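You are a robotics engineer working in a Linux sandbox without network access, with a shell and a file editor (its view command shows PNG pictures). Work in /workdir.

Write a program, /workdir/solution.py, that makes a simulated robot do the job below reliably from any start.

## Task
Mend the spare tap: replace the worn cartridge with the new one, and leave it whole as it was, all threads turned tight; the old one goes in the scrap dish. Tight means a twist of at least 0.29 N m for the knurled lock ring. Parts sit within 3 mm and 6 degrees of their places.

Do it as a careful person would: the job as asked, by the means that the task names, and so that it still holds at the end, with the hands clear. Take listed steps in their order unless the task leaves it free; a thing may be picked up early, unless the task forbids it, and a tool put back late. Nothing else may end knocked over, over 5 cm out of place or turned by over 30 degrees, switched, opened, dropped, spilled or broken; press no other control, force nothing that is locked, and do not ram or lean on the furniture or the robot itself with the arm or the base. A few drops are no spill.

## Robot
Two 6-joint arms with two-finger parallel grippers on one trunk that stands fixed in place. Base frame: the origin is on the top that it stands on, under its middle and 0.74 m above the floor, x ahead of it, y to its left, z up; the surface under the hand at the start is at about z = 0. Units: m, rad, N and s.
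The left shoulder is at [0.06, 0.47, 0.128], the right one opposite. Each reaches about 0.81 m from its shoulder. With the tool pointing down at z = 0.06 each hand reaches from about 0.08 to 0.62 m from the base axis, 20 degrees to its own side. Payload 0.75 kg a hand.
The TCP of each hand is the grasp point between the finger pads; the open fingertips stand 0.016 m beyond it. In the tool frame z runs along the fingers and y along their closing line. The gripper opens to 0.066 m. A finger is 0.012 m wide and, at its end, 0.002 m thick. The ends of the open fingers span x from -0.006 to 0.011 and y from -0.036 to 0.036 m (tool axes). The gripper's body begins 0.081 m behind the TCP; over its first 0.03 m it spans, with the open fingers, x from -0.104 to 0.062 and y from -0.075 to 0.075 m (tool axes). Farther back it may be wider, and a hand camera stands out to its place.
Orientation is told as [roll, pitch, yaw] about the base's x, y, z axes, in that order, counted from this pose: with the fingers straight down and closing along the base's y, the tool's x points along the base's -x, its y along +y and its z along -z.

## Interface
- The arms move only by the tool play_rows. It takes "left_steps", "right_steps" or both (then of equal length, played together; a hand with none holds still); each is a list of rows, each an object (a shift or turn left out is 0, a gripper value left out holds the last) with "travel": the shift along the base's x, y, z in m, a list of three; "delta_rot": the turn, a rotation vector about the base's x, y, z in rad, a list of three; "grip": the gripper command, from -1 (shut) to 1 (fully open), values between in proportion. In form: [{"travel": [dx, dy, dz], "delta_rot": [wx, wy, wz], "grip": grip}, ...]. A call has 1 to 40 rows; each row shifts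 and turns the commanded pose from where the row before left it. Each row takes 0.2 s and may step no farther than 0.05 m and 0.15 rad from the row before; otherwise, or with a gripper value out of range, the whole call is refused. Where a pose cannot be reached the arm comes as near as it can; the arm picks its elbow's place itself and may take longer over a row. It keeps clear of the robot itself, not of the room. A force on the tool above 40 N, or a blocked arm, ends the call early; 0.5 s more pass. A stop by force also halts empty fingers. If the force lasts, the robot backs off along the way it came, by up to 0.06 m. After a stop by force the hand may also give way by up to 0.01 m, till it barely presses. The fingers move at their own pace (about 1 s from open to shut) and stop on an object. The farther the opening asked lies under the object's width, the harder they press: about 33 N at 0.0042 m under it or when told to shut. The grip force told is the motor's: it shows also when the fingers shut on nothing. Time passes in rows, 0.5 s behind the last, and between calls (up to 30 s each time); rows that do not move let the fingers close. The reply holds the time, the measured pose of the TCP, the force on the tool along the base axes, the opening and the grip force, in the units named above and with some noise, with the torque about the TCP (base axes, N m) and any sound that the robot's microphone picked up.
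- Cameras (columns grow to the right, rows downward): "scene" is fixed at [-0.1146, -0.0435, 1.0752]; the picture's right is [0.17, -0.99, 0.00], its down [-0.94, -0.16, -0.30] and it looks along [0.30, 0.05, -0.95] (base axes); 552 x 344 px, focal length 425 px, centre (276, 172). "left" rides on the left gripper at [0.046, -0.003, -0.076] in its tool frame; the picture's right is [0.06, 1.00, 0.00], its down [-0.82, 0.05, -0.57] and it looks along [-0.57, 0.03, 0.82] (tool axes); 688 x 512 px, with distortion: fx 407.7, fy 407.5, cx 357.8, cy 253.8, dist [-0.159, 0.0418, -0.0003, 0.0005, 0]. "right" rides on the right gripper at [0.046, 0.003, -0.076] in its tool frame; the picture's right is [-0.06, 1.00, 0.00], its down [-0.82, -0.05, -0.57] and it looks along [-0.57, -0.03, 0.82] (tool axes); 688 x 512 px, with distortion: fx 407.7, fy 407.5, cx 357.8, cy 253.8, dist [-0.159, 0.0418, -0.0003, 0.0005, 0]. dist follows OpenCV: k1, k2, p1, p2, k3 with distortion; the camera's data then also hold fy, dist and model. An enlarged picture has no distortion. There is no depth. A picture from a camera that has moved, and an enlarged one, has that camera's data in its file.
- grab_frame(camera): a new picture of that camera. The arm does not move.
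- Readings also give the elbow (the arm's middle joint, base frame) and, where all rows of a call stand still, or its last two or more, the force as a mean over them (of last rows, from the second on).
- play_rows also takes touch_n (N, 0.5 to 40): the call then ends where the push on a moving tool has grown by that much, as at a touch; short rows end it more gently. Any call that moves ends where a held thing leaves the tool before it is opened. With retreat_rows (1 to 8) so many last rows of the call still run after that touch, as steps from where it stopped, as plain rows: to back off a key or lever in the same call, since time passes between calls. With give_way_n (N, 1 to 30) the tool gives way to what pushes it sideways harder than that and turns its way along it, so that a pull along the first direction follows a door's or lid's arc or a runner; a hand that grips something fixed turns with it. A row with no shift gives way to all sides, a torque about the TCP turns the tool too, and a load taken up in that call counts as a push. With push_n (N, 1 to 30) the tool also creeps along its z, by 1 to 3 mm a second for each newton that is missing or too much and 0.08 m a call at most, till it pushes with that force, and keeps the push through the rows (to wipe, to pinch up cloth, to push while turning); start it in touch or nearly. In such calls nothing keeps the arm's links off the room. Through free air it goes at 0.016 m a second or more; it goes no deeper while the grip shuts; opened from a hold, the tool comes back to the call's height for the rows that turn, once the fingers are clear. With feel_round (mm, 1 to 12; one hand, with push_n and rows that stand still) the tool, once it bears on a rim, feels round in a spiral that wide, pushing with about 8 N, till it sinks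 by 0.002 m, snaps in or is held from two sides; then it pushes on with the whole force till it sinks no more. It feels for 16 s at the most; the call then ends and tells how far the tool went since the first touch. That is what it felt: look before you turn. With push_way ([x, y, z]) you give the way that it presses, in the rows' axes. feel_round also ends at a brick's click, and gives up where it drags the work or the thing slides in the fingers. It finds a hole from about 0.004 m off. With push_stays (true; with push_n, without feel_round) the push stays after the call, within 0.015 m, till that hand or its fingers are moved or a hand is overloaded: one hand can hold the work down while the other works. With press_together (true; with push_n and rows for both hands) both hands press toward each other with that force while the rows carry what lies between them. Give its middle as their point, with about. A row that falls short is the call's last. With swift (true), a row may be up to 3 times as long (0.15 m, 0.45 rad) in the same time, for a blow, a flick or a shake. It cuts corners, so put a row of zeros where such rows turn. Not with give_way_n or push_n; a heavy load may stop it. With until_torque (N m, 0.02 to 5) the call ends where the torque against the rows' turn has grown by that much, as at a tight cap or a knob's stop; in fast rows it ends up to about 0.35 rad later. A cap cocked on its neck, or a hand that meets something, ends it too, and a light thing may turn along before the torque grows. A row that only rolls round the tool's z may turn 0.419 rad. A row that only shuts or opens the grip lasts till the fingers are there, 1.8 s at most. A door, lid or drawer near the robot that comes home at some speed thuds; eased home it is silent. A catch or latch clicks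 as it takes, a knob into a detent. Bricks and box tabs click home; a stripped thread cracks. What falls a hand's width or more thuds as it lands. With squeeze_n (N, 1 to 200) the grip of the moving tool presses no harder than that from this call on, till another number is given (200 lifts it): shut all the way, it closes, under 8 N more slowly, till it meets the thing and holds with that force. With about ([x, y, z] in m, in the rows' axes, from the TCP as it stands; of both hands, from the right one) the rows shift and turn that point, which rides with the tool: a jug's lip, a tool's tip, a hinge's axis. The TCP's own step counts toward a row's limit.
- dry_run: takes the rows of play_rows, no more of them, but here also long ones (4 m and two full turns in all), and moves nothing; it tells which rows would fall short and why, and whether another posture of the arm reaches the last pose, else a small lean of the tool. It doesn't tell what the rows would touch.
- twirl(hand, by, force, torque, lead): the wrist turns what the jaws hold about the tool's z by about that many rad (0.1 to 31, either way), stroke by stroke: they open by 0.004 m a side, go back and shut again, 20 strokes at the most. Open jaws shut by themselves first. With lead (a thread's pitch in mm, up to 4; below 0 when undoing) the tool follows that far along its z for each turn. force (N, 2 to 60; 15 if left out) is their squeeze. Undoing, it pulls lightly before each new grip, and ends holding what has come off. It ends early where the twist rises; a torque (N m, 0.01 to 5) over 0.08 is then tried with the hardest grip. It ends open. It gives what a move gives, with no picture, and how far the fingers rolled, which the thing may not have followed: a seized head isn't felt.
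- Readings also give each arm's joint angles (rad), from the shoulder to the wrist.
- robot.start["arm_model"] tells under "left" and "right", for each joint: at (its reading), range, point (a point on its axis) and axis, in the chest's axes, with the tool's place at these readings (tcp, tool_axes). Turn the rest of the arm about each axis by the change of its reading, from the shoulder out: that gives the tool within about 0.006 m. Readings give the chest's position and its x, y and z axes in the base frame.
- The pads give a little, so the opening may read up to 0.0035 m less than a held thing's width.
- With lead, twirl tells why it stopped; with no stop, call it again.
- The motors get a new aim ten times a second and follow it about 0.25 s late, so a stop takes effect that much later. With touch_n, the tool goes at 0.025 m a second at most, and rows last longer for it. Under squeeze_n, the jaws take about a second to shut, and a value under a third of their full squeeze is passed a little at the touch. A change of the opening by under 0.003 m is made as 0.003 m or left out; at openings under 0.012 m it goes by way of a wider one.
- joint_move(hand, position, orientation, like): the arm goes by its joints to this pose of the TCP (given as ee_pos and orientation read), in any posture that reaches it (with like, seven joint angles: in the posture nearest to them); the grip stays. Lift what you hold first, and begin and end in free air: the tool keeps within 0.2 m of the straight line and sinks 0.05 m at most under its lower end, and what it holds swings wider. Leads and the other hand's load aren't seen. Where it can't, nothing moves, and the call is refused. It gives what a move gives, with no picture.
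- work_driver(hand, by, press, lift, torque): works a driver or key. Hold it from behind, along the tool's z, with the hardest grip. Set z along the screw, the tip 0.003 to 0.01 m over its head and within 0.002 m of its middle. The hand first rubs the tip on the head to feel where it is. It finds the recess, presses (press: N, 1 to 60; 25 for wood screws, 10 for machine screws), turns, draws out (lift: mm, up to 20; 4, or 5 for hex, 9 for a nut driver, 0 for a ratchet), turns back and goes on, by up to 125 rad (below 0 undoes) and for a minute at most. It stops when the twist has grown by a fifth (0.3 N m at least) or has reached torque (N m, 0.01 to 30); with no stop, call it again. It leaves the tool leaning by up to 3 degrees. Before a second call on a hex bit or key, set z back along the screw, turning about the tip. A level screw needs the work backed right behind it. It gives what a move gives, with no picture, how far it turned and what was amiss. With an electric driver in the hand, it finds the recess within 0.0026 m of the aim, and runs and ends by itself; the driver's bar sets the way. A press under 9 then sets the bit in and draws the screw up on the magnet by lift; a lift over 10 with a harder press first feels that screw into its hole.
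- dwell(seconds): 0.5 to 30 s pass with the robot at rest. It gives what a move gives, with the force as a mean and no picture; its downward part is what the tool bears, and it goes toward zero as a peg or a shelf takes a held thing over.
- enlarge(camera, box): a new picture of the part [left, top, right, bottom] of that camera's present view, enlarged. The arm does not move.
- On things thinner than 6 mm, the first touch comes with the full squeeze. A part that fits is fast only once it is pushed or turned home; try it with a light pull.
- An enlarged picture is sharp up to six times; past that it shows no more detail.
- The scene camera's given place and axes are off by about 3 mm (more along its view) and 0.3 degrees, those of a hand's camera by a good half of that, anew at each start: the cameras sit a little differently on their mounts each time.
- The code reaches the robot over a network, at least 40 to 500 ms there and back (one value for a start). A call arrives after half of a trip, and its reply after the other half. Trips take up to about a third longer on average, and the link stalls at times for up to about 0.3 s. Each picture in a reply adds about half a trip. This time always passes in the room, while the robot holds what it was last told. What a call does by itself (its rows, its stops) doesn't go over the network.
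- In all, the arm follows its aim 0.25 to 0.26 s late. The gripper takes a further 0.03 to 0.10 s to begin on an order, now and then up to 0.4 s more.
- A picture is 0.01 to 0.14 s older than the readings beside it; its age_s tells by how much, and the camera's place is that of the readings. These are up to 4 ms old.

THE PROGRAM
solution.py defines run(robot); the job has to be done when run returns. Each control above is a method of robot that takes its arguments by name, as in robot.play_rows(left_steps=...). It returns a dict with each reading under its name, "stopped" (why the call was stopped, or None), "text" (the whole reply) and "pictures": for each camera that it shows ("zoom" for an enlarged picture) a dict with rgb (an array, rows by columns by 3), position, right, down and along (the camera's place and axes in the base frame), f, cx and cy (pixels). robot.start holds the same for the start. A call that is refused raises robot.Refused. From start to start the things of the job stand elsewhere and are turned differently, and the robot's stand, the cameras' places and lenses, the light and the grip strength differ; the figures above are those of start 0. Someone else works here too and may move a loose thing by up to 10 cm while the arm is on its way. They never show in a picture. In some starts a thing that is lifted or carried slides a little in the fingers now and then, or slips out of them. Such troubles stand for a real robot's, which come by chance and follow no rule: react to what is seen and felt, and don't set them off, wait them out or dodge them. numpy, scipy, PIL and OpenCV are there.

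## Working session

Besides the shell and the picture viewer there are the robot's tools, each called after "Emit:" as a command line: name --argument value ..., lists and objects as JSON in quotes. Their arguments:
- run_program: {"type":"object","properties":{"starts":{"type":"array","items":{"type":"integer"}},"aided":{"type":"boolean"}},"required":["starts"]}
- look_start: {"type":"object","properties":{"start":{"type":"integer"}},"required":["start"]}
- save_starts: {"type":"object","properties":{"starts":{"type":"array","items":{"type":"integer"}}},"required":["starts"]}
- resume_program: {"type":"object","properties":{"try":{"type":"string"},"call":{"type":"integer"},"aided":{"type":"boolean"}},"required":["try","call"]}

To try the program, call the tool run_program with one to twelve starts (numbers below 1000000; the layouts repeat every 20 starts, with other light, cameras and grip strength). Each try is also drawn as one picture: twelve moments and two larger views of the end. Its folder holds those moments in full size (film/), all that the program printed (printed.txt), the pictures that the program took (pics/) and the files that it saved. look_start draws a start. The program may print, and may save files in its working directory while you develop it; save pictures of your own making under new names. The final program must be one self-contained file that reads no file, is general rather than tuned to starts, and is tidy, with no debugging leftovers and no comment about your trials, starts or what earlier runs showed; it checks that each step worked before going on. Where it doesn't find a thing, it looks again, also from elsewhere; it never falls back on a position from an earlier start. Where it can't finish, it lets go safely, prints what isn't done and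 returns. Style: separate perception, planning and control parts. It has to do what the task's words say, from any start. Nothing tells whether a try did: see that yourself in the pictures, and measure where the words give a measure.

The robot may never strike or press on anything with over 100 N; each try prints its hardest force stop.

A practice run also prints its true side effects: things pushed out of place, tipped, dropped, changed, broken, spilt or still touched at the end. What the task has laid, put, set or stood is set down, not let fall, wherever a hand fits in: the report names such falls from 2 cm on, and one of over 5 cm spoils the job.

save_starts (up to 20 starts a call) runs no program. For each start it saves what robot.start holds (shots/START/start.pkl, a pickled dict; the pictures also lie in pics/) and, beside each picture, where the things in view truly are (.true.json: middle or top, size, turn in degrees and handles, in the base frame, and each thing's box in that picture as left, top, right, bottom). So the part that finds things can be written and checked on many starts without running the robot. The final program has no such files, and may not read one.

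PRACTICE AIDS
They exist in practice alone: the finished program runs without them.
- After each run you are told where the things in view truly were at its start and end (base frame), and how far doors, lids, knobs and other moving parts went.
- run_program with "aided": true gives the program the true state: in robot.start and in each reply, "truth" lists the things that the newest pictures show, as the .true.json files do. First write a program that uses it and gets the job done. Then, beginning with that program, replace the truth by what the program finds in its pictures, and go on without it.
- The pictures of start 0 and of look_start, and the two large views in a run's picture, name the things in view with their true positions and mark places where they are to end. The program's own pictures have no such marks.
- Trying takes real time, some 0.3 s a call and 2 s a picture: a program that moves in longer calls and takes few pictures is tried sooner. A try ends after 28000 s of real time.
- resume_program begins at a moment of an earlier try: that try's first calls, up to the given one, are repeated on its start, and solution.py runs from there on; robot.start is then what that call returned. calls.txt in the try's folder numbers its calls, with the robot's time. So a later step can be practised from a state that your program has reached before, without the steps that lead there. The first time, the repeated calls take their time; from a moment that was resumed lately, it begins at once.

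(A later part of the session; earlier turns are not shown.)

```bash
cd /workdir && ls && diff -r src src_v6 | head -200; wc -l src/*.py
```

```text
dev
final_v1.py
old
pics
runs
shots
solution.py
src
src_v1
src_v2
src_v3
src_v4
src_v5
src_v6
start0
diff -r src/22_shape.py src_v6/22_shape.py
209c209
<     ranked, each = [], np.clip(20 // max(len(guesses), 1), 1, 4)
---
>     ranked, each = [], np.clip(20 // len(guesses), 1, 4)
236,238c236,240
< def lying_poses(picture, shape, downs, tiles, others):
<     """Likely poses of a part that lies on the ground within one of the tiles, with one of its downs down."""
<     tiles, guesses = [tile * [1, 1, 0] + np.outer(ground_under(tile), UP) for tile in tiles], []
---
> def lying_poses(picture, shape, down, around, reach, others):
>     """Likely poses of a part that lies with its direction down on the ground, within reach of a place."""
>     tiles = [around * [1, 1, 0] + tile + lattice(48 * MM, 4 * MM) for tile in lattice(reach, 100 * MM)]
>     for tile in tiles:
>         tile[:, 2] = ground_under(tile)
240,244c242,244
<     for down in downs:
<         lying = shape.on_ground(Rotation.align_vectors([-UP], [down])[0].as_matrix())
<         if lying.apply(shape.middle)[2] < 40 * MM:
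<             turns = spins(shape.period if abs(down[2]) == 1 else 2 * np.pi, 12 * DEG)
<             guesses += [(spin @ lying.R, tile + spin @ lying.p) for spin in turns for tile in tiles]
---
>     lying = shape.on_ground(Rotation.align_vectors([-UP], [down])[0].as_matrix())
>     turns = spins(shape.period if abs(down[2]) == 1 else 2 * np.pi, 12 * DEG)
>     guesses = [(spin @ lying.R, tile + spin @ lying.p) for spin in turns for tile in tiles]
248,258d247
< def tiles_round(place, reach):
<     """Squares of places that cover the ground within reach of a place."""
<     return [place + middle + lattice(48 * MM, 4 * MM) for middle in lattice(reach, 100 * MM)]
< 
< 
< def tumbles(shape):
<     """Directions of a part, about 20 degrees apart, that may point down when it leans on something."""
<     return [spin @ swing(-tilt).apply(-UP) for tilt in np.arange(10, 180, 20) * DEG
<             for spin in spins(shape.period, 20 * DEG / np.sin(tilt) * (2 if shape.period == np.pi else 1))]
< 
< 
269a259
> PROPPED = [swing(-tilt * DEG).apply(-UP) for tilt in (20, 58, 74, 158)]    # points down when a part leans on something
282c272
<     poses = lying_poses(picture, shape, [-UP], tiles_round(around, reach), others)
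---
>     poses = lying_poses(picture, shape, -UP, around, reach, others)
286,293c276,277
< def find_fallen(pictures, shape, poses, pins, others):
<     """The sighting of a part that may lie, lean or hang on a pin; poses keeps the best guesses for the next call."""
<     def rank():
<         fits = [refine_shape(pictures, shape, pose, LOOSE, others) for pose in poses]
<         order = np.argsort([-fit.merit(1.7) for fit in fits])[:20]
<         poses[:] = [poses[i] for i in order]
<         return [fits[i] for i in order]
< 
---
> def find_fallen(pictures, shape, poses, seat, others):
>     """The sighting of a part that may lie or lean in any way; adds the newest picture's likely poses to poses."""
295,306c279,282
<     for down in shape.downs:
<         poses += lying_poses(picture, shape, [down], tiles_round(picture.pose.apply(150 * MM * UP), 200 * MM), others)
<     for foot in pins:
<         poses += threaded_poses(picture, shape, foot)
<     fits, spots = rank(), []
<     if len(pictures) > 1 and fits and fits[0].merit(1.7) < 0.7:
<         for middle in (fit.pose.apply(shape.middle) for fit in fits):
<             if len(spots) < 4 and all(level_distance(middle, spot) > 30 * MM for spot in spots):
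<                 spots.append(middle)
<                 poses += lying_poses(picture, shape, tumbles(shape), [middle + lattice(24 * MM, 4 * MM)], others)
<         rank()
<     return best_fit(pictures, shape, poses[:3], LOOSE, others, 1.7)
---
>     for down in (*shape.downs, *(PROPPED if len(pictures) > 2 else ())):
>         poses += lying_poses(picture, shape, down, picture.pose.apply(150 * MM * UP), 200 * MM, others)
>     poses += threaded_poses(picture, shape, seat)
>     return best_fit(pictures, shape, poses, LOOSE, others, 1.7)
diff -r src/50_job.py src_v6/50_job.py
75d74
<         pins = [self.stand.apply(part.seat * UP), *(RESTS[ring] for ring in (LIMIT, WASHER) if part in (LIMIT, WASHER))]
86c85
<                     sighting = find_fallen(pictures, part.shape, poses, pins, self.things())
---
>                     sighting = find_fallen(pictures, part.shape, poses, self.stand.apply(part.seat * UP), self.things())
   140 src/00_head.py
    80 src/10_model.py
   195 src/20_camera.py
   203 src/21_bench.py
   324 src/22_shape.py
    57 src/23_parts.py
    87 src/30_calib.py
   366 src/35_plan.py
   148 src/40_arm.py
   107 src/41_hand.py
   455 src/50_job.py
    14 src/90_run.py
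  2176 total
```

```bash
cd /workdir && cat src/22_shape.py
```

```text
# =============================================================================
# Perception: the parts
# =============================================================================

class Solid:
    """A cylinder or a cut-off cone between two points, with one radius or two; all are given in mm."""

    def __init__(self, start, end, *radii):
        self.ends, self.radii = mm(start, end), mm(radii[0], radii[-1])
        self.length = np.linalg.norm(self.ends[1] - self.ends[0])
        self.axis = unit(self.ends[1] - self.ends[0])

    def split(self, vectors):
        """The vectors' lengths along the axis, and their parts across it."""
        along = vectors @ self.axis
        return along, vectors - np.multiply.outer(along, self.axis)

    def hides(self, points, eye, margin):
        (height, out), (rise, way) = self.split(points - self.ends[0]), self.split(eye - points + 1e-9)
        enter, leave = np.sort((np.array([[-margin], [self.length + margin]]) - height) / rise, axis=0).clip(0, 1)
        closest = np.clip(-(out * way).sum(1) / (way * way).sum(1), enter, leave)
        return (leave > enter) & (np.linalg.norm(out + closest[:, None] * way, axis=1) < self.radii.min() + margin)

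    def flanks(self, eye):
        """The two lines along which its side turns away from eye."""
        height, out = self.split(eye - self.ends[0])
        cosine = (self.radii[0] + (self.radii[1] - self.radii[0]) * height / self.length) / np.linalg.norm(out)
        normals = [turn(side * np.arccos(cosine) * self.axis) @ unit(out) for side in (1, -1) if abs(cosine) < 1]
        return [Edges.line(*self.ends + np.outer(self.radii, n), n, int(self.length * 400) + 1) for n in normals]

    def points(self, step):
        """Points that fill it, about step apart."""
        def shares(length):
            return np.linspace(0, 1, int(length / step) + 2)

        spoke = unit(np.cross(self.axis, (1.0, 0.01, 0.0)))
        spokes = [turn(2 * np.pi * share * self.axis) @ spoke for share in shares(2 * np.pi * self.radii.max())]
        disc = np.multiply.outer(shares(self.radii.max()), spokes).reshape(-1, 3)
        return np.vstack([self.ends[0] + share * self.length * self.axis + np.interp(share, (0, 1), self.radii) * disc
                          for share in shares(self.length)])


class Shape:
    """A thing's look in its own frame: z is its axis, the origin lies at its foot.

    Its solids hide what lies behind them. rims are circles (radius, height) and lines
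    pairs of points that show as edges; low_rims show only from the side or from below,
    mouth is the radius to which it is hollow from below, and bulk is more points to keep
    clear of. dots are coloured spots, paint is a colour with points that have it, and lugs
    are more such points that tell the part from itself turned crosswise. period is the turn
    after which it looks the same, 0 for a round part. rests are the ways in which it lies
    still: its direction that then points down, and the lean from which it settles so.
    """

    def __init__(self, solids=(), rims=(), lines=(), low_rims=(), mouth=0.0, bulk=(), dots=None, paint=None,
                 lugs=None, period=0.0, rests=(((0, 0, -1), 0),)):
        self.solids, self.mouth, self.period = solids, mouth, period
        self.dots, self.paint, self.lugs = dots or {}, paint, lugs
        self.downs, self.leeways = unit(np.array([down for down, _ in rests])), np.radians([lean for _, lean in rests])
        rims, self.low_rims = ([Edges.circle(radius, height, int(radius * 2400) + 12) for radius, height in circles]
                               for circles in (rims, low_rims))
        lines = [Edges.line(a, b, np.cross(b - a, (0.1, 0.2, 1)), int(np.linalg.norm(b - a) * 400) + 2)
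                 for a, b in lines]
        self.edges = Edges.join(rims + lines) if rims or lines else None
        self.points = np.vstack([*(solid.points(3 * MM) for solid in solids), *(line.points for line in lines), *bulk])
        self.corners = self.points[ConvexHull(self.points, qhull_options="Qt").vertices]
        self.middle = (self.points.min(0) + self.points.max(0)) * UP / 2

    def hides(self, points, pose, eye, margin=-0.3 * MM):
        """Which points lie in or behind the solids, grown by margin, when the shape is at pose."""
        back, blocked = pose.inverse(), np.zeros(len(points), bool)
        for solid in self.solids:
            blocked |= solid.hides(back.apply(points), back.apply(eye), margin)
        return blocked

    def inside_shown(self, points, eye):
        """Which points of its own frame show through its mouth."""
        crossings = eye + (points - eye) * (eye[2] / (eye[2] - points[:, 2:] + 1e-9))
        return (eye[2] < 0) & (np.maximum(level_distance(points, 0), level_distance(crossings, 0)) < self.mouth)

    def edges_from(self, pose, eye):
        """The edges that face eye when the shape is at pose."""
        eye = pose.inverse().apply(eye)
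        if unit(eye)[2] > 0.55:
            return self.edges[~self.hides(self.edges.points, ORIGIN, eye)]
        flanks = Edges.join([self.edges[:0]] + [flank for solid in self.solids for flank in solid.flanks(eye)])
        edges = Edges.join([flanks[~self.hides(2 * flanks.points - eye, ORIGIN, eye)], *self.low_rims, self.edges])
        edges = edges[~self.hides(edges.points, ORIGIN, eye) | self.inside_shown(edges.points, eye)]
        sights = unit(edges.points - eye) * np.linalg.norm(eye - self.middle)
        return edges[~np.tril(cdist(sights, sights) < 1.3 * MM, -1).any(1)]

    def dots_from(self, picture, pose, others):
        """The dots, if they show."""
        top = pose.apply([2 * self.middle])
        if self.dots and unit(picture.pose.p - top) @ pose.R[:, 2] > 0.25 and picture.shows(picture.project(top)):
            return {} if covered(top, picture.pose.p, others) else self.dots
        return {}

    def seen(self, picture, pose, others):
        """The edges that show when the part is at pose among other (shape, pose) pairs."""
        edges = self.edges_from(pose, picture.pose.p)
        points = pose.apply(edges.points)
        return edges[picture.shows(picture.project(points)) & ~covered(points, picture.pose.p, others)]

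    def has_colour(self, picture, places, axes):
        """The share of the paint's points that have its colour, for each of many places."""
        if self.paint is None:
            return np.ones(len(places))
        colour, points = self.paint
        pixels = picture.project(points @ axes.T + places[:, None])
        shown = picture.shows(pixels)
        return ((sample(picture.colour(colour), pixels) > 1) & shown).sum(1) / np.maximum(shown.sum(1), 1)

    def lugs_shown(self, picture, pose):
        """How many more of the lugs' points in sight have the paint's colour than not."""
        points = pose.apply(self.lugs)
        pixels = picture.project(points)
        in_sight = picture.shows(pixels) & ~self.hides(points, pose, picture.pose.p, 0.0)
        return np.sign(sample(picture.colour(self.paint[0]), pixels) - 1) @ in_sight

    def nearest_rest(self, downs):
        """For each of its directions that might point down, the nearest rest and the angle to that."""
        if self.period < 2 * np.pi:
            downs = np.stack([np.hypot(downs[:, 0], downs[:, 1]), 0 * downs[:, 1], downs[:, 2]], 1)
        angles = np.arccos(np.clip(downs @ self.downs.T, -1, 1))
        return angles.argmin(1), angles.min(1)

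    def on_ground(self, axes):
        """Its pose with these axes when it touches the level 0 with its middle over the origin."""
        return Pose(np.r_[-(axes @ self.middle)[:2], -(self.corners @ axes[2]).min()], axes)


def covered(points, eye, things, margin=-0.3 * MM):
    """Which points lie in or behind any of the things (shape, pose)."""
    blocked = np.zeros(len(points), bool)
    for shape, pose in things:
        blocked |= shape.hides(points, pose, eye, margin)
    return blocked


@dataclass
class Sighting:
    """Where a part was seen, how much of what should show of it was found, and how many full views that makes."""
    pose: Pose = None
    share: float = 0.0
    views: float = 0.0

    def merit(self, views):
        return self.share * min(self.views / views, 1.0)


DOT_WORTH = 6     # as evidence of a part, each coordinate of a dot counts for so many points of its edges
DOT_WEIGHT = 60   # and for so many in finding its pose, since edges on chrome may be mere reflections


def match_shape(picture, shape, pose, others, reach):
    """A shape's points that are found in a picture, their pixels and normals, which of them are dots,
    and the worth of all that should have been found."""
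    edges = shape.seen(picture, pose, others)
    found, pixels, normals = edges.placed(pose).match(picture, picture.rgb, reach, 10)
    points, expected = edges.points[found], len(edges)
    for colour, spot in shape.dots_from(picture, pose, others).items():
        expected += 2 * DOT_WORTH
        if (dot := picture.dot_near(colour, pose.apply(spot), 2 * reach)) is not None:
            points, pixels = np.vstack([points, spot, spot]), np.vstack([pixels, dot, dot])
            normals = np.vstack([normals, np.eye(2)])
    return points, pixels, normals, np.arange(len(points)) >= found.sum(), expected


def refine_shape(pictures, shape, pose, freedoms, others, reaches=(10, 6, 3, 2, 2)):
    """Moves a shape by its freedoms (twists, each one standard deviation long) till it fits the pictures."""
    x = np.zeros(len(freedoms))
    for reach in reaches:
        matches = [match_shape(picture, shape, pose.moved(x @ freedoms), others, reach) for picture in pictures]
        dots, expected = np.concatenate([match[-2] for match in matches]), sum(match[-1] for match in matches)
        if expected < 15:
            return Sighting(pose)

        def residual(step):
            place = pose.moved(step @ freedoms)
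            return np.concatenate([((picture.project(place.apply(points)) - pixels) * normals).sum(1)
                                   for picture, (points, pixels, normals, *_) in zip(pictures, matches)])

        x, _ = robust_fit(residual, x, np.eye(len(x)), reach / 3, np.where(dots, DOT_WEIGHT, 1))
    place = pose.moved(x @ freedoms)
    coloured = max(shape.has_colour(picture, place.p[None], place.R)[0] for picture in pictures) > 0.3
    views = sum(match[-1] / len(shape.edges_from(place, picture.pose.p)) for picture, match in zip(pictures, matches))
    return Sighting(place, coloured * np.where(dots, DOT_WORTH, 1) @ (abs(residual(x)) < 1.0) / expected, views)


def score_places(picture, shape, places, axes, blur):
    """How well the shape's edges follow those of the picture, for each of many nearby places."""
    middle = Pose(places.mean(0), axes)
    edges = shape.edges_from(middle, picture.pose.p)[::2]
    pixels = picture.project(edges.points @ axes.T + places[:, None])
    edges = edges.placed(middle)
    x, y = picture.normals(edges.points, edges.tangents, edges.outward)[1].T
    grain, shown = sample(picture.grain(blur), pixels), picture.shows(pixels)
    scores = ((grain[..., 0] * (x * x - y * y) + grain[..., 1] * 2 * x * y) * shown).sum(1)
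    scores /= np.maximum(shown.sum(1), 0.75 * len(edges))
    for colour, spot in shape.dots_from(picture, middle, []).items():
        misses = np.linalg.norm(picture.project(axes @ spot + places)[:, None] - picture.dots(colour), axis=2)
        scores += 0.3 * np.exp(-0.5 * (misses.min(1, initial=1e3) / (3 * blur)) ** 2)
    return scores


def likely_poses(picture, shape, guesses, step):
    """The few poses that suit a picture best, from guesses: pairs of axes and of places about step apart."""
    ranked, each = [], np.clip(20 // max(len(guesses), 1), 1, 4)
    for axes, places in guesses:
        places = places[picture.shows(picture.project(places), -60, masked=False)]
        places = places[shape.has_colour(picture, places, axes) > 0.25]
        if len(places):
            blur = 0.5 * step * picture.focal[0] / np.linalg.norm(places.mean(0) - picture.pose.p)
            scores = score_places(picture, shape, places, axes, int(np.clip(round(blur), 1, 8)))
            ranked += [(scores[i], Pose(places[i], axes)) for i in np.argsort(-scores)[:each]]
    return [pose for _, pose in sorted(ranked, key=lambda entry: -entry[0])[:8]]


def best_fit(pictures, shape, poses, freedoms, others, views=0.5):
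    """The best sighting that any of the poses leads to, where so many full views of the part are asked for."""
    fits = [refine_shape(pictures, shape, pose, freedoms, others) for pose in poses]
    best = max(fits, key=lambda fit: fit.merit(views), default=Sighting())
    if shape.lugs is not None and best.share and best.pose.tilt < 45 * DEG:
        crosswise = best.pose @ upright((0, 0, 0), np.pi / 2)
        if sum(shape.lugs_shown(picture, crosswise) - shape.lugs_shown(picture, best.pose) for picture in pictures) > 0:
            return refine_shape(pictures, shape, crosswise, freedoms, others, (6, 3, 2, 2))
    if shape.mouth and 0 < best.share < 0.75:
        upended = best.pose @ upright(2 * shape.middle) @ swing(np.pi)
        upended = refine_shape(pictures, shape, upended, freedoms, others)
        if upended.merit(views) > best.merit(views) + 0.1:
            return upended
    return best


def lying_poses(picture, shape, downs, tiles, others):
    """Likely poses of a part that lies on the ground within one of the tiles, with one of its downs down."""
    tiles, guesses = [tile * [1, 1, 0] + np.outer(ground_under(tile), UP) for tile in tiles], []
    tiles = [tile[~covered(tile + shape.middle, picture.pose.p, others) & (surroundings(tile) == 0)] for tile in tiles]
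    for down in downs:
        lying = shape.on_ground(Rotation.align_vectors([-UP], [down])[0].as_matrix())
        if lying.apply(shape.middle)[2] < 40 * MM:
            turns = spins(shape.period if abs(down[2]) == 1 else 2 * np.pi, 12 * DEG)
            guesses += [(spin @ lying.R, tile + spin @ lying.p) for spin in turns for tile in tiles]
    return likely_poses(picture, shape, guesses, 4 * MM)


def tiles_round(place, reach):
    """Squares of places that cover the ground within reach of a place."""
    return [place + middle + lattice(48 * MM, 4 * MM) for middle in lattice(reach, 100 * MM)]


def tumbles(shape):
    """Directions of a part, about 20 degrees apart, that may point down when it leans on something."""
    return [spin @ swing(-tilt).apply(-UP) for tilt in np.arange(10, 180, 20) * DEG
            for spin in spins(shape.period, 20 * DEG / np.sin(tilt) * (2 if shape.period == np.pi else 1))]


def threaded_poses(picture, shape, foot):
    """Likely poses of a part that is caught on an upright pin, anywhere from foot to 45 mm above it."""
    level = foot + shape.middle + lattice(6 * MM, 3 * MM)
    middles = np.vstack([level + mm(0, 0, rise) for rise in range(0, 46, 4)])
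    leans = [turn(lean) for lean in lattice(24 * DEG, 12 * DEG) if np.linalg.norm(lean) < 28 * DEG]
    guesses = [(lean @ spin, middles - lean @ shape.middle) for lean in leans for spin in spins(shape.period, 12 * DEG)]
    return likely_poses(picture, shape, guesses, 3 * MM)


STANDING = np.diag([3 * MM, 3 * MM, 0.3 * MM, 0.3 * DEG, 0.3 * DEG, 5 * DEG])
LOOSE = np.diag([3 * MM, 3 * MM, 2 * MM, 4 * DEG, 4 * DEG, 5 * DEG])
HANGING = np.diag([0.3 * MM, 0.5 * MM, 2 * MM, 0.5 * DEG, 2 * DEG, 2 * DEG])    # in the tool's axes, about the pads


def find_near(picture, shape, guess, others):
    """The sighting of a part that lies within a few millimetres of guess."""
    turns = np.arange(-10, 11, 5) * DEG if shape.period else [0.0]
    guesses = [(guess.turned(angle).R, guess.p + lattice(6 * MM, 1.5 * MM)) for angle in turns]
    return best_fit([picture], shape, likely_poses(picture, shape, guesses, 1.5 * MM), STANDING, others)


def find_standing(picture, shape, around, reach, others):
    """The sighting of a part that stands on its foot within reach of a place."""
    poses = lying_poses(picture, shape, [-UP], tiles_round(around, reach), others)
    return best_fit([picture], shape, poses, STANDING * [1, 1, 5, 1, 1, 2], others)


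def find_fallen(pictures, shape, poses, pins, others):
    """The sighting of a part that may lie, lean or hang on a pin; poses keeps the best guesses for the next call."""
    def rank():
        fits = [refine_shape(pictures, shape, pose, LOOSE, others) for pose in poses]
        order = np.argsort([-fit.merit(1.7) for fit in fits])[:20]
        poses[:] = [poses[i] for i in order]
        return [fits[i] for i in order]

    picture = pictures[-1]
    for down in shape.downs:
        poses += lying_poses(picture, shape, [down], tiles_round(picture.pose.apply(150 * MM * UP), 200 * MM), others)
    for foot in pins:
        poses += threaded_poses(picture, shape, foot)
    fits, spots = rank(), []
    if len(pictures) > 1 and fits and fits[0].merit(1.7) < 0.7:
        for middle in (fit.pose.apply(shape.middle) for fit in fits):
            if len(spots) < 4 and all(level_distance(middle, spot) > 30 * MM for spot in spots):
                spots.append(middle)
                poses += lying_poses(picture, shape, tumbles(shape), [middle + lattice(24 * MM, 4 * MM)], others)
        rank()
    return best_fit(pictures, shape, poses[:3], LOOSE, others, 1.7)


def find_held(picture, shape, tool, hold, others):
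    """The sighting of a part that was taken at hold in the tool's frame and may have slid since."""
    pads = tool @ upright(PINCH * UP)
    freedoms = HANGING @ np.kron(np.eye(2), tool.R.T)
    freedoms[:, :3] += np.cross(freedoms[:, 3:], (tool @ hold).p - pads.p)
    best = refine_shape([picture], shape, tool @ hold, freedoms, others, (8, 5, 3, 2, 2))
    if best.share < 0.7:
        slides = mm(*itertools.product((-1, 0, 1), [0], range(-3, 13))) @ tool.R.T
        swung = [pads @ swing(angle * DEG) @ hold.shifted(-PINCH * UP) for angle in range(-45, 46, 3)]
        poses = likely_poses(picture, shape, [(pose.R, pose.p + slides) for pose in swung], 2 * MM)
        slid = best_fit([picture], shape, poses, freedoms, others)
        if slid.share > best.share + 0.1:
            return slid
    return best
```

```bash
cd /workdir && cat src/50_job.py src/90_run.py
```

```text
# =============================================================================
# Control: handling the parts
# =============================================================================

class Worker:
    """Finds, takes, carries and fits parts, and keeps track of where they are."""

    def __init__(self, link, left, right):
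        self.link, self.left, self.right = link, left, right
        self.places = {part: upright(part.seat * UP) for part in (*RESTS, WORN)}
        self.stand, self.picture = ORIGIN, None
        self.seats = {}      # each part's place in the stand's frame, as it was seen before it came off
        self.fast = set()    # the parts that were snapped home or turned tight
        self.mishaps = []    # the poses that a tool was sent to when something went wrong

    def other(self, hand):
        return self.right if hand is self.left else self.left

    def planner(self):
        fixtures = [(TAP_SHAPE, self.stand), (WALL_SHAPE, self.stand), *((PEG_SHAPE, upright(peg)) for peg in PEGS)]
        held = [hand.grip.part for hand in (self.left, self.right) if hand.grip]
        lost = [part for part in (*RESTS, WORN, NEW) if part not in self.places and part not in held]
        return Planner(fixtures, self.places, lost, self.mishaps)

    # ---- looking

    def things(self, but=None):
        """The shapes and poses of what may hide something."""
        held = [(hand.grip.part, hand.pose @ hand.grip.hold) for hand in (self.left, self.right) if hand.grip]
        known = [(part.shape, pose) for part, pose in [*self.places.items(), *held] if part is not but]
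        return [(TAP_SHAPE, self.stand)] + known

    def note(self, part, pose):
        self.places[part] = upright(pose.p, pose.yaw * bool(part.shape.period)) if stands(pose) else pose

    def look(self, hand):
        """A hand's picture; what sits on the tap follows the stand to where that is seen."""
        self.picture = hand.look(self.things())
        shift, self.stand = hand.calibration.stand @ self.stand.inverse(), hand.calibration.stand
        for part, place in self.places.items():
            if on_tap(place):
                self.note(part, shift @ place)
        return self.picture

    def watch(self, hand, but=None):
        """A hand's picture, in which it also looks whether the loose things around have been moved."""
        picture = self.look(hand)
        for part, place in self.places.items():
            near = level_distance(place.p, hand.pose.p) < 2 * Planner.NUDGE
            if near and hand.fitted and not on_tap(hand.pose) and not on_tap(place) and part is not but:
                others = self.things(but=part)
                if find_near(picture, part.shape, place, others).share < 0.5:
                    moved = find_standing(picture, part.shape, place.p, Planner.NUDGE, others)
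                    if moved.merit(0.8) > 0.65:
                        self.note(part, moved.pose)
        return picture

    def spot(self, part, picture):
        """Looks for a part where it should be, and else for it standing anywhere; tells whether it was found."""
        others, sighting = self.things(but=part), Sighting()
        if part in self.places:
            sighting = find_near(picture, part.shape, self.places.pop(part), others)
        if sighting.share < 0.6:
            elsewhere = find_standing(picture, part.shape, picture.pose.apply(150 * MM * UP), 200 * MM, others)
            if elsewhere.merit(0.7) >= max(0.6, sighting.share + 0.08):
                sighting = elsewhere
            elif sighting.share < 0.42:
                return False
        self.note(part, sighting.pose)
        return True

    def search(self, hand, part):
        """Looks for a lost part from one place after another, till the pictures agree on where and how it lies."""
        pictures, poses, sighting = [], [], Sighting()
        pins = [self.stand.apply(part.seat * UP), *(RESTS[ring] for ring in (LIMIT, WASHER) if part in (LIMIT, WASHER))]
        nearest_first = sorted(lookouts(hand), key=lambda pose: np.linalg.norm(pose.p - hand.pose.p))
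        for looker, pose in [*((hand, pose) for pose in nearest_first),
                             *((self.other(hand), pose) for pose in lookouts(self.other(hand)))]:
            if sighting.merit(1.7) >= 0.62 and ground_under(sighting.pose.p) > 0:
                break    # off the board, the leaflet's edges may pass for a part till all the pictures are in
            if looker.can_be_at(pose):
                self.travel(looker, pose, opening=None if looker.grip else FULL_OPENING)
                picture = self.look(looker)
                if looker.fitted:
                    pictures.append(picture)
                    sighting = find_fallen(pictures, part.shape, poses, pins, self.things())
        if sighting.merit(1.7) < 0.5:
            raise Failure(f"the {part} is not to be found")
        self.note(part, sighting.pose)

    def hand_for(self, part):
        """The hand that holds a part or can take it."""
        usual = self.right if part in (WORN, NEW) else self.left
        hands = usual, self.other(usual)
        if not any(hand.grip for hand in hands):
            if part not in self.places:
                self.search(usual, part)
            hands = (hand for hand in hands if self.planner().best_grip(hand, part, self.places[part]))
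            return next(hands, usual)
        return next(hand for hand in hands if hand.grip)

    def approach(self, hand, part):
        """Brings the open hand over a part and looks at it; gives the grip to take it with, if there is one."""
        def hover_for(grip):
            place = self.places[part]
            return self.planner().way_out(grip.tool_for(place) if grip else tool_pose(place.p, hand.facing))[-1]

        def distance(pose):
            return hand.pose.distance_to(pose, 30 * MM, 0.2)

        for _ in range(6):
            grip = self.planner().best_grip(hand, part, self.places[part])
            hover, opening = hover_for(grip), (grip or part).opening
            if max(distance(hover), abs(hand.arm.opening - opening)) > 5 * MM:
                self.travel(hand, hover, opening=opening)
            if not self.spot(part, self.watch(hand, but=part)):
                raise Setback(f"the {part} is not where it should be")
            planner = self.planner()
            allowed = not grip or planner.allows(hand, grip, self.places[part], planner.relief(but=part))
            if allowed and distance(hover_for(grip)) < 6 * MM:
                return grip
        raise Setback(f"the {part} does not stay where it is seen")

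    def update_hold(self, hand, picture):
        part, hold = hand.grip.part, hand.grip.hold
        sighting = find_held(picture, part.shape, hand.pose, hold, self.things(but=part))
        if sighting.share >= 0.5:
            slide = hold.twist_to(hand.pose.inverse() @ sighting.pose)
            within_noise = np.linalg.norm(slide[:3]) < 2.5 * MM and np.linalg.norm(slide[3:5]) < 3 * DEG
            hand.grip = replace(hand.grip, hold=hold.moved(slide * (0.5 if within_noise else 1.0)))

    # ---- moving

    @staticmethod
    def check_width(hand, part):
        if abs(hand.arm.opening - (hand.grip or part).width) > 4 * MM:
            hand.grip = None
            raise Setback(f"the {part} is not in the fingers")

    def travel(self, hand, goal, **options):
        """Goes through the free air to goal, when the other hand has made way."""
        other = self.other(hand)
        if abs(other.pose.p[1]) < 260 * MM:
            other.move(*self.planner().route(other, lookouts(other)[0]))
        hand.move(*self.planner().route(hand, goal), **options)
        if hand.grip:
            self.check_width(hand, hand.grip.part)

    def rise(self, hand, start=None, **options):
        """Goes into the free air from where it is or should be: up with a part, else back along the fingers."""
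        planner, start = self.planner(), start or hand.pose
        way = [planner.above(start, hand.grip)] if hand.grip else planner.way_out(start)
        hand.move(next(filter(hand.can_be_at, reversed(way)), way[-1]), speed=10 * MM, **options)
        hand.arm.regain_aim()

    def back_off(self, hand):
        with contextlib.suppress(Setback):
            if hand.grip:
                self.check_width(hand, hand.grip.part)
        with contextlib.suppress(Setback):
            self.rise(hand, opening=None if hand.grip else min(hand.arm.opening + 18 * MM, FULL_OPENING), free=False)

    @staticmethod
    def come_down(hand, grasp, opening):
        """Puts the open fingers round a part."""
        def left():
            return (grasp.p - hand.pose.p) @ grasp.R[:, 2]

        hand.settle(grasp.shifted(-left() * grasp.R[:, 2]), within=2 * MM)
        hand.move(grasp, speed=8 * MM, opening=opening)
        if left() > 3 * MM:
            hand.move(grasp, speed=4 * MM, free=False)
        if left() > 3 * MM:
            raise Setback("the fingers do not get round the part")
        hand.settle(grasp)

    def pull(self, hand, forces):
        """Pulls straight up, harder and harder; tells whether the hand came up."""
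        start = hand.pose
        for force in forces:
            hand.move(start.shifted(4 * MM * UP), speed=4 * MM, free=False, push=force * UP)
            if hand.pose.p[2] > start.p[2] + 2.5 * MM:
                return True
        return False

    def pick(self, hand, grip):
        part, place = grip.part, self.places[grip.part]
        grasp = grip.tool_for(place)
        self.fast.discard(part)
        if on_tap(place):
            self.seats.setdefault(part, hand.calibration.stand.inverse() @ place)
        if on_tap(place) and part is LOCK and place.p[2] < LOCK.seat + THREAD_LENGTH + 3 * MM:
            self.unscrew(hand)
            grasp = tool_pose(np.r_[place.p[:2], hand.pose.p[2]], hand.pose.yaw)
        else:
            self.come_down(hand, grasp, grip.opening)
            hand.arm.shut(part.squeeze)
        hold = hand.pose.inverse() @ self.places[part]
        hand.grip = replace(grip, hold=hold.shifted((grip.hold.p - hold.p) * [0, 1, 0]), doubt=0.0)
        self.check_width(hand, part)
        del self.places[part]
        if on_tap(place) and not self.pull(hand, (0, 6, 11, 16, 21)):
            self.places[part], hand.grip = place, None
            raise Setback(f"the {part} does not come off")
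        self.rise(hand, grasp, free=False)
        self.check_width(hand, part)

    def put(self, hand, wanted):
        """Sets the carried part down in the pose that wanted gives, or else where it can be taken better."""
        part = hand.grip.part
        for attempt in range(6):
            planner = self.planner()
            target = planner.placing(hand, wanted())
            release = hand.grip.tool_for(target)
            hover = planner.above(release, hand.grip)
            if attempt and hand.pose.distance_to(hover, 50 * MM, 0.3) < 5 * MM:
                break
            self.travel(hand, hover)
            self.update_hold(hand, self.watch(hand))
        else:
            raise Setback(f"the {part} does not lie still in the fingers")
        in_tap, guided = on_tap(target), on_tap(target) or on_peg(target)
        entry = release.shifted((part.entry - target.p[2] if in_tap else 12 * MM) * UP)
        hand.settle(hover, within=2 * MM)
        hand.move(entry, speed=8 * MM)
        self.check_width(hand, part)
        hand.settle(entry, within=0.7 * MM if in_tap else 1.2 * MM)
        self.link.sounds = ""
        left = hand.lower(release.shifted(-MM * UP), mm(1.5, 3) if guided else ())
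        self.check_width(hand, part)
        if left > (7 if guided else 15) * MM:
            hand.grip = replace(hand.grip, misfits=hand.grip.misfits + 1)
            raise Setback(f"the {part} does not go down")
        if in_tap and part is not LOCK:
            hand.move(release.shifted(-MM * UP), free=False, push=-5 * UP)
        self.listen(part)
        self.note(part, target if stands(target) else settled(part.shape, target))
        opening, hand.grip = hand.grip.opening, None
        self.rise(hand, opening=opening)
        if not stands(self.places[part]):
            del self.places[part]

    def transfer(self, hand, part, wanted, arrived):
        """Tells whether a part is seen to have arrived; if not, it is taken toward its wanted pose."""
        if not hand.grip:
            grip = self.approach(hand, part)
            if arrived(self.places[part]):
                return True
            if not grip:
                raise Failure(f"the {part} lies where the fingers cannot get at it")
            self.pick(hand, grip)
        self.put(hand, wanted)
        return False

    # ---- fastening

    def unscrew(self, hand):
        """Undoes the lock ring stroke by stroke, and ends holding it."""
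        start = tool_pose(self.places[LOCK].p + LOCK.hold * UP, STROKE_FROM)
        gap = max(self.places[LOCK].p[2] - LOCK.seat - 1.5 * MM, 0)
        hand.move(start.raised_to(hand.pose.p[2]))
        self.come_down(hand, start, LOCK.opening)
        for _ in range(10):
            hand.arm.shut(LOCK.squeeze)
            self.check_width(hand, LOCK)
            turned = self.run_up(hand)
            self.check_width(hand, LOCK)
            gap += STROKE / (2 * np.pi) * THREAD_PITCH
            if (gap > THREAD_LENGTH or not turned) and self.pull(hand, (0, 5, 10)):
                self.places[LOCK] = upright(hand.pose.p - LOCK.hold * UP)
                return
            if not turned:
                raise Setback("the lock ring does not turn")
            hand.arm.roll(-STROKE, opening=LOCK.opening)
            hand.settle(start.raised_to(LOCK.seat + LOCK.hold + min(gap, THREAD_LENGTH)))
        raise Failure("the lock ring does not come off its thread")

    @staticmethod
    def run_up(hand):
        """One stroke up the thread, which begins slowly; tells whether the ring yielded."""
        hand.arm.roll(STROKE / 5, SLOW_ROLL)
        if hand.arm.stopped or hand.arm.twist < -SEATED:
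            return False
        hand.arm.roll(STROKE * 4 / 5, until_torque=TIGHT)
        return not hand.arm.stopped

    def screw(self, hand):
        """Turns the lock ring down its thread till it seats, and tightens it."""
        seated = tool_pose(self.places[LOCK].p, STROKE_FROM + STROKE).raised_to(LOCK.seat + LOCK.hold)
        gap = np.clip(self.places[LOCK].p[2] - LOCK.seat, 0, THREAD_LENGTH)
        hand.move(seated.raised_to(hand.pose.p[2]))
        self.come_down(hand, seated.shifted(gap * UP), LOCK.opening)
        for _ in range(8):
            hand.arm.shut(LOCK.squeeze)
            self.check_width(hand, LOCK)
            if self.run_down(hand):
                self.tighten(hand)
                break
            gap = max(gap - STROKE / (2 * np.pi) * THREAD_PITCH, 0)
            hand.arm.roll(STROKE, opening=LOCK.opening)
            hand.settle(seated.shifted(gap * UP))
        self.places[LOCK] = upright(seated.p + (gap - LOCK.hold) * UP)
        self.rise(hand, opening=LOCK.opening)

    @staticmethod
    def run_down(hand):
        """One stroke down the thread, in pieces; tells whether it met the seat."""
        for piece, share in enumerate((0.04, 0.24, 0.24, 0.24, 0.24)):
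            hand.arm.roll(-STROKE * share, SLOW_ROLL, **{"until_torque": SEATED} if piece else {})
            if hand.arm.stopped or hand.arm.twist > SEATED:
                return True
        return False

    def tighten(self, hand):
        """Turns on by small steps; the fingers may slide over the knurl before they bite."""
        twists = []
        for _ in range(24):
            hand.arm.roll(-1.5 * DEG)
            twists.append(hand.arm.twist)
            if twists[-1] >= TIGHT + 0.08 or (len(twists) >= 4 and max(twists[-3:]) < FREE):
                break
        if max(twists[-12:]) >= TIGHT and twists[-1] >= FREE:
            print(f"The lock ring is tight: the wrist read {max(twists[-12:]):.2f} N m.")
            self.fast.add(LOCK)

    def snap(self, hand, part):
        """Presses on a part's top with the fingertips till it is heard to snap home."""
        place = self.places[part]
        top = part.seat + SNAPS[part][1] + FINGER_REACH
        touch = tool_pose(np.r_[place.p[:2], top], hand.pose.yaw)
        hand.move(touch.shifted(6 * MM * UP), speed=8 * MM, opening=SNAPS[part][0])
        hand.settle(touch.shifted(6 * MM * UP))
        for force in (16, 21, 26):
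            hand.move(touch, speed=4 * MM, free=False, push=-force * UP)
            if self.listen(part):
                break
        hand.move(touch.shifted(6 * MM * UP), speed=4 * MM, free=False)
        self.rise(hand)

    def listen(self, part):
        """Notes and tells whether a part has snapped home since the sounds were cleared."""
        if "snap" in self.link.sounds:
            self.fast.add(part)
        return part in self.fast


# =============================================================================
# The job
# =============================================================================

class Job(Worker):
    """The steps of the repair. Each tells whether it is seen to be done, and else works toward that."""

    def get_ready(self, hand, *parts):
        """Calibrates a hand from the end of the board inward, and finds parts on the way."""
        for pose in lookouts(hand)[:2]:
            self.travel(hand, pose)
            picture = self.look(hand)
            for part in parts:
                if part not in self.places:
                    self.spot(part, picture)
        for part in parts:
            if part not in self.places:
                self.search(hand, part)
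        return hand.fitted

    def take_off(self, part):
        hand = self.hand_for(part)
        rest = upright(RESTS[part] if hand is self.left else SPARE_SPOTS[0] * [1, -1, 1])
        return self.transfer(hand, part, lambda: rest, lambda place: stands(place) and abs(place.p[1]) > 135 * MM)

    def scrap(self, part):
        def in_dish():
            if DISH in self.places and level_distance(hand.pose.p, self.places[DISH].p) < 35 * MM:
                self.spot(DISH, self.picture)
            if DISH not in self.places:
                self.search(hand, DISH)
            self.places[DISH] = self.places[DISH].raised_to(ground_under(self.places[DISH].p))
            return upright(self.places[DISH].p + DISH_FLOOR * UP)

        def arrived(place):
            return level_distance(place.apply(part.shape.middle), in_dish().p) < 28 * MM

        hand = self.hand_for(part)
        return self.transfer(hand, part, in_dish, arrived)

    def fit(self, part):
        def seat(above):
            seen = self.seats[WORN if part is NEW else part]
            keyed = seen.yaw - wrap(seen.yaw, np.pi / 2)    # the lugs and the square stem allow only quarter turns
            return hand.calibration.stand @ upright(np.r_[seen.p[:2], part.seat + above], keyed)

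        hand = self.hand_for(part)
        loose = THREAD_LENGTH if part is LOCK and part not in self.fast else 0.0
        if not self.transfer(hand, part, lambda: seat(loose), lambda place: is_at(part, place, seat(0), loose)):
            return False
        if part in self.fast or part not in (LOCK, *SNAPS):
            return True
        if part is LOCK:
            self.screw(hand)
        else:
            self.snap(hand, part)
        return False

    def withdraw(self):
        """Sets down what a hand may still hold, and takes both hands away."""
        for hand in sorted((self.left, self.right), key=lambda hand: not hand.grip):
            if hand.grip:
                self.put(hand, lambda: upright(SPARE_SPOTS[0] * [1, hand.sign, 1]))
            self.travel(hand, lookouts(hand)[0], opening=FULL_OPENING)
        return True

    def steps(self):
        """What is to be done, each with its method and that method's arguments."""
        return [("find the new cartridge and the dish", self.get_ready, self.right, NEW, DISH),
                ("find the tap", self.get_ready, self.left),
                *((f"take off the {part}", self.take_off, part) for part in RESTS),
                ("put the worn cartridge in the scrap dish", self.scrap, WORN),
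                ("fit the new cartridge", self.fit, NEW),
                *((f"put back the {part}", self.fit, part) for part in reversed(RESTS)),
                ("take the hands away", self.withdraw)]

    def do(self, step, *arguments):
        self.mishaps = []
        for _ in range(16):
            try:
                if step(*arguments):
                    return
            except Setback as setback:
                print(f"Trying again: {setback}.")
                hand = self.left if self.link.side == "left" else self.right
                self.mishaps.append(hand.goal)
                self.back_off(hand)
        raise Failure("it went wrong again and again")


def find_hands(link):
    """Finds the bench with the scene camera, if need be with the arms out of its way."""
    arms = Arm(link, "left"), Arm(link, "right")
    bench = find_bench(Picture(link.state["pictures"]["scene"]))
    for x, y in ((0.3, 0.4), (0.2, 0.3)):
        if bench is None:
            for arm, sign in zip(arms, (1, -1)):
                arm.jump(tool_pose((x, sign * y, 0.3), -sign * np.pi / 2))
        for camera in ("scene", "right", "left"):
            bench = bench or find_bench(link.picture(camera))
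    if bench is None:
        raise Failure("the tap's board is not to be seen")
    hands = [Hand(arm, bench) for arm in arms]
    for hand in hands:
        ready = bench @ lookouts(hand)[0].raised_to(0.24)
        hand.arm.jump(tool_pose(ready.p, ready.yaw))
    return hands


def run(robot):
    link, job, left_to_do = Link(robot), None, ["find the tap's board", "all of the repair"]
    try:
        job = Job(link, *find_hands(link))
        left_to_do = [name for name, *_ in job.steps()]
        for _, *step in job.steps():
            job.do(*step)
            left_to_do.pop(0)
        print("The tap is mended and the worn cartridge is in the scrap dish.")
    except (Failure, Setback) as reason:
        print(f"Stopped, because {reason}. Not done: {'; '.join(left_to_do)}.")
        if job:
            with contextlib.suppress(Failure):
                job.do(job.withdraw)
```

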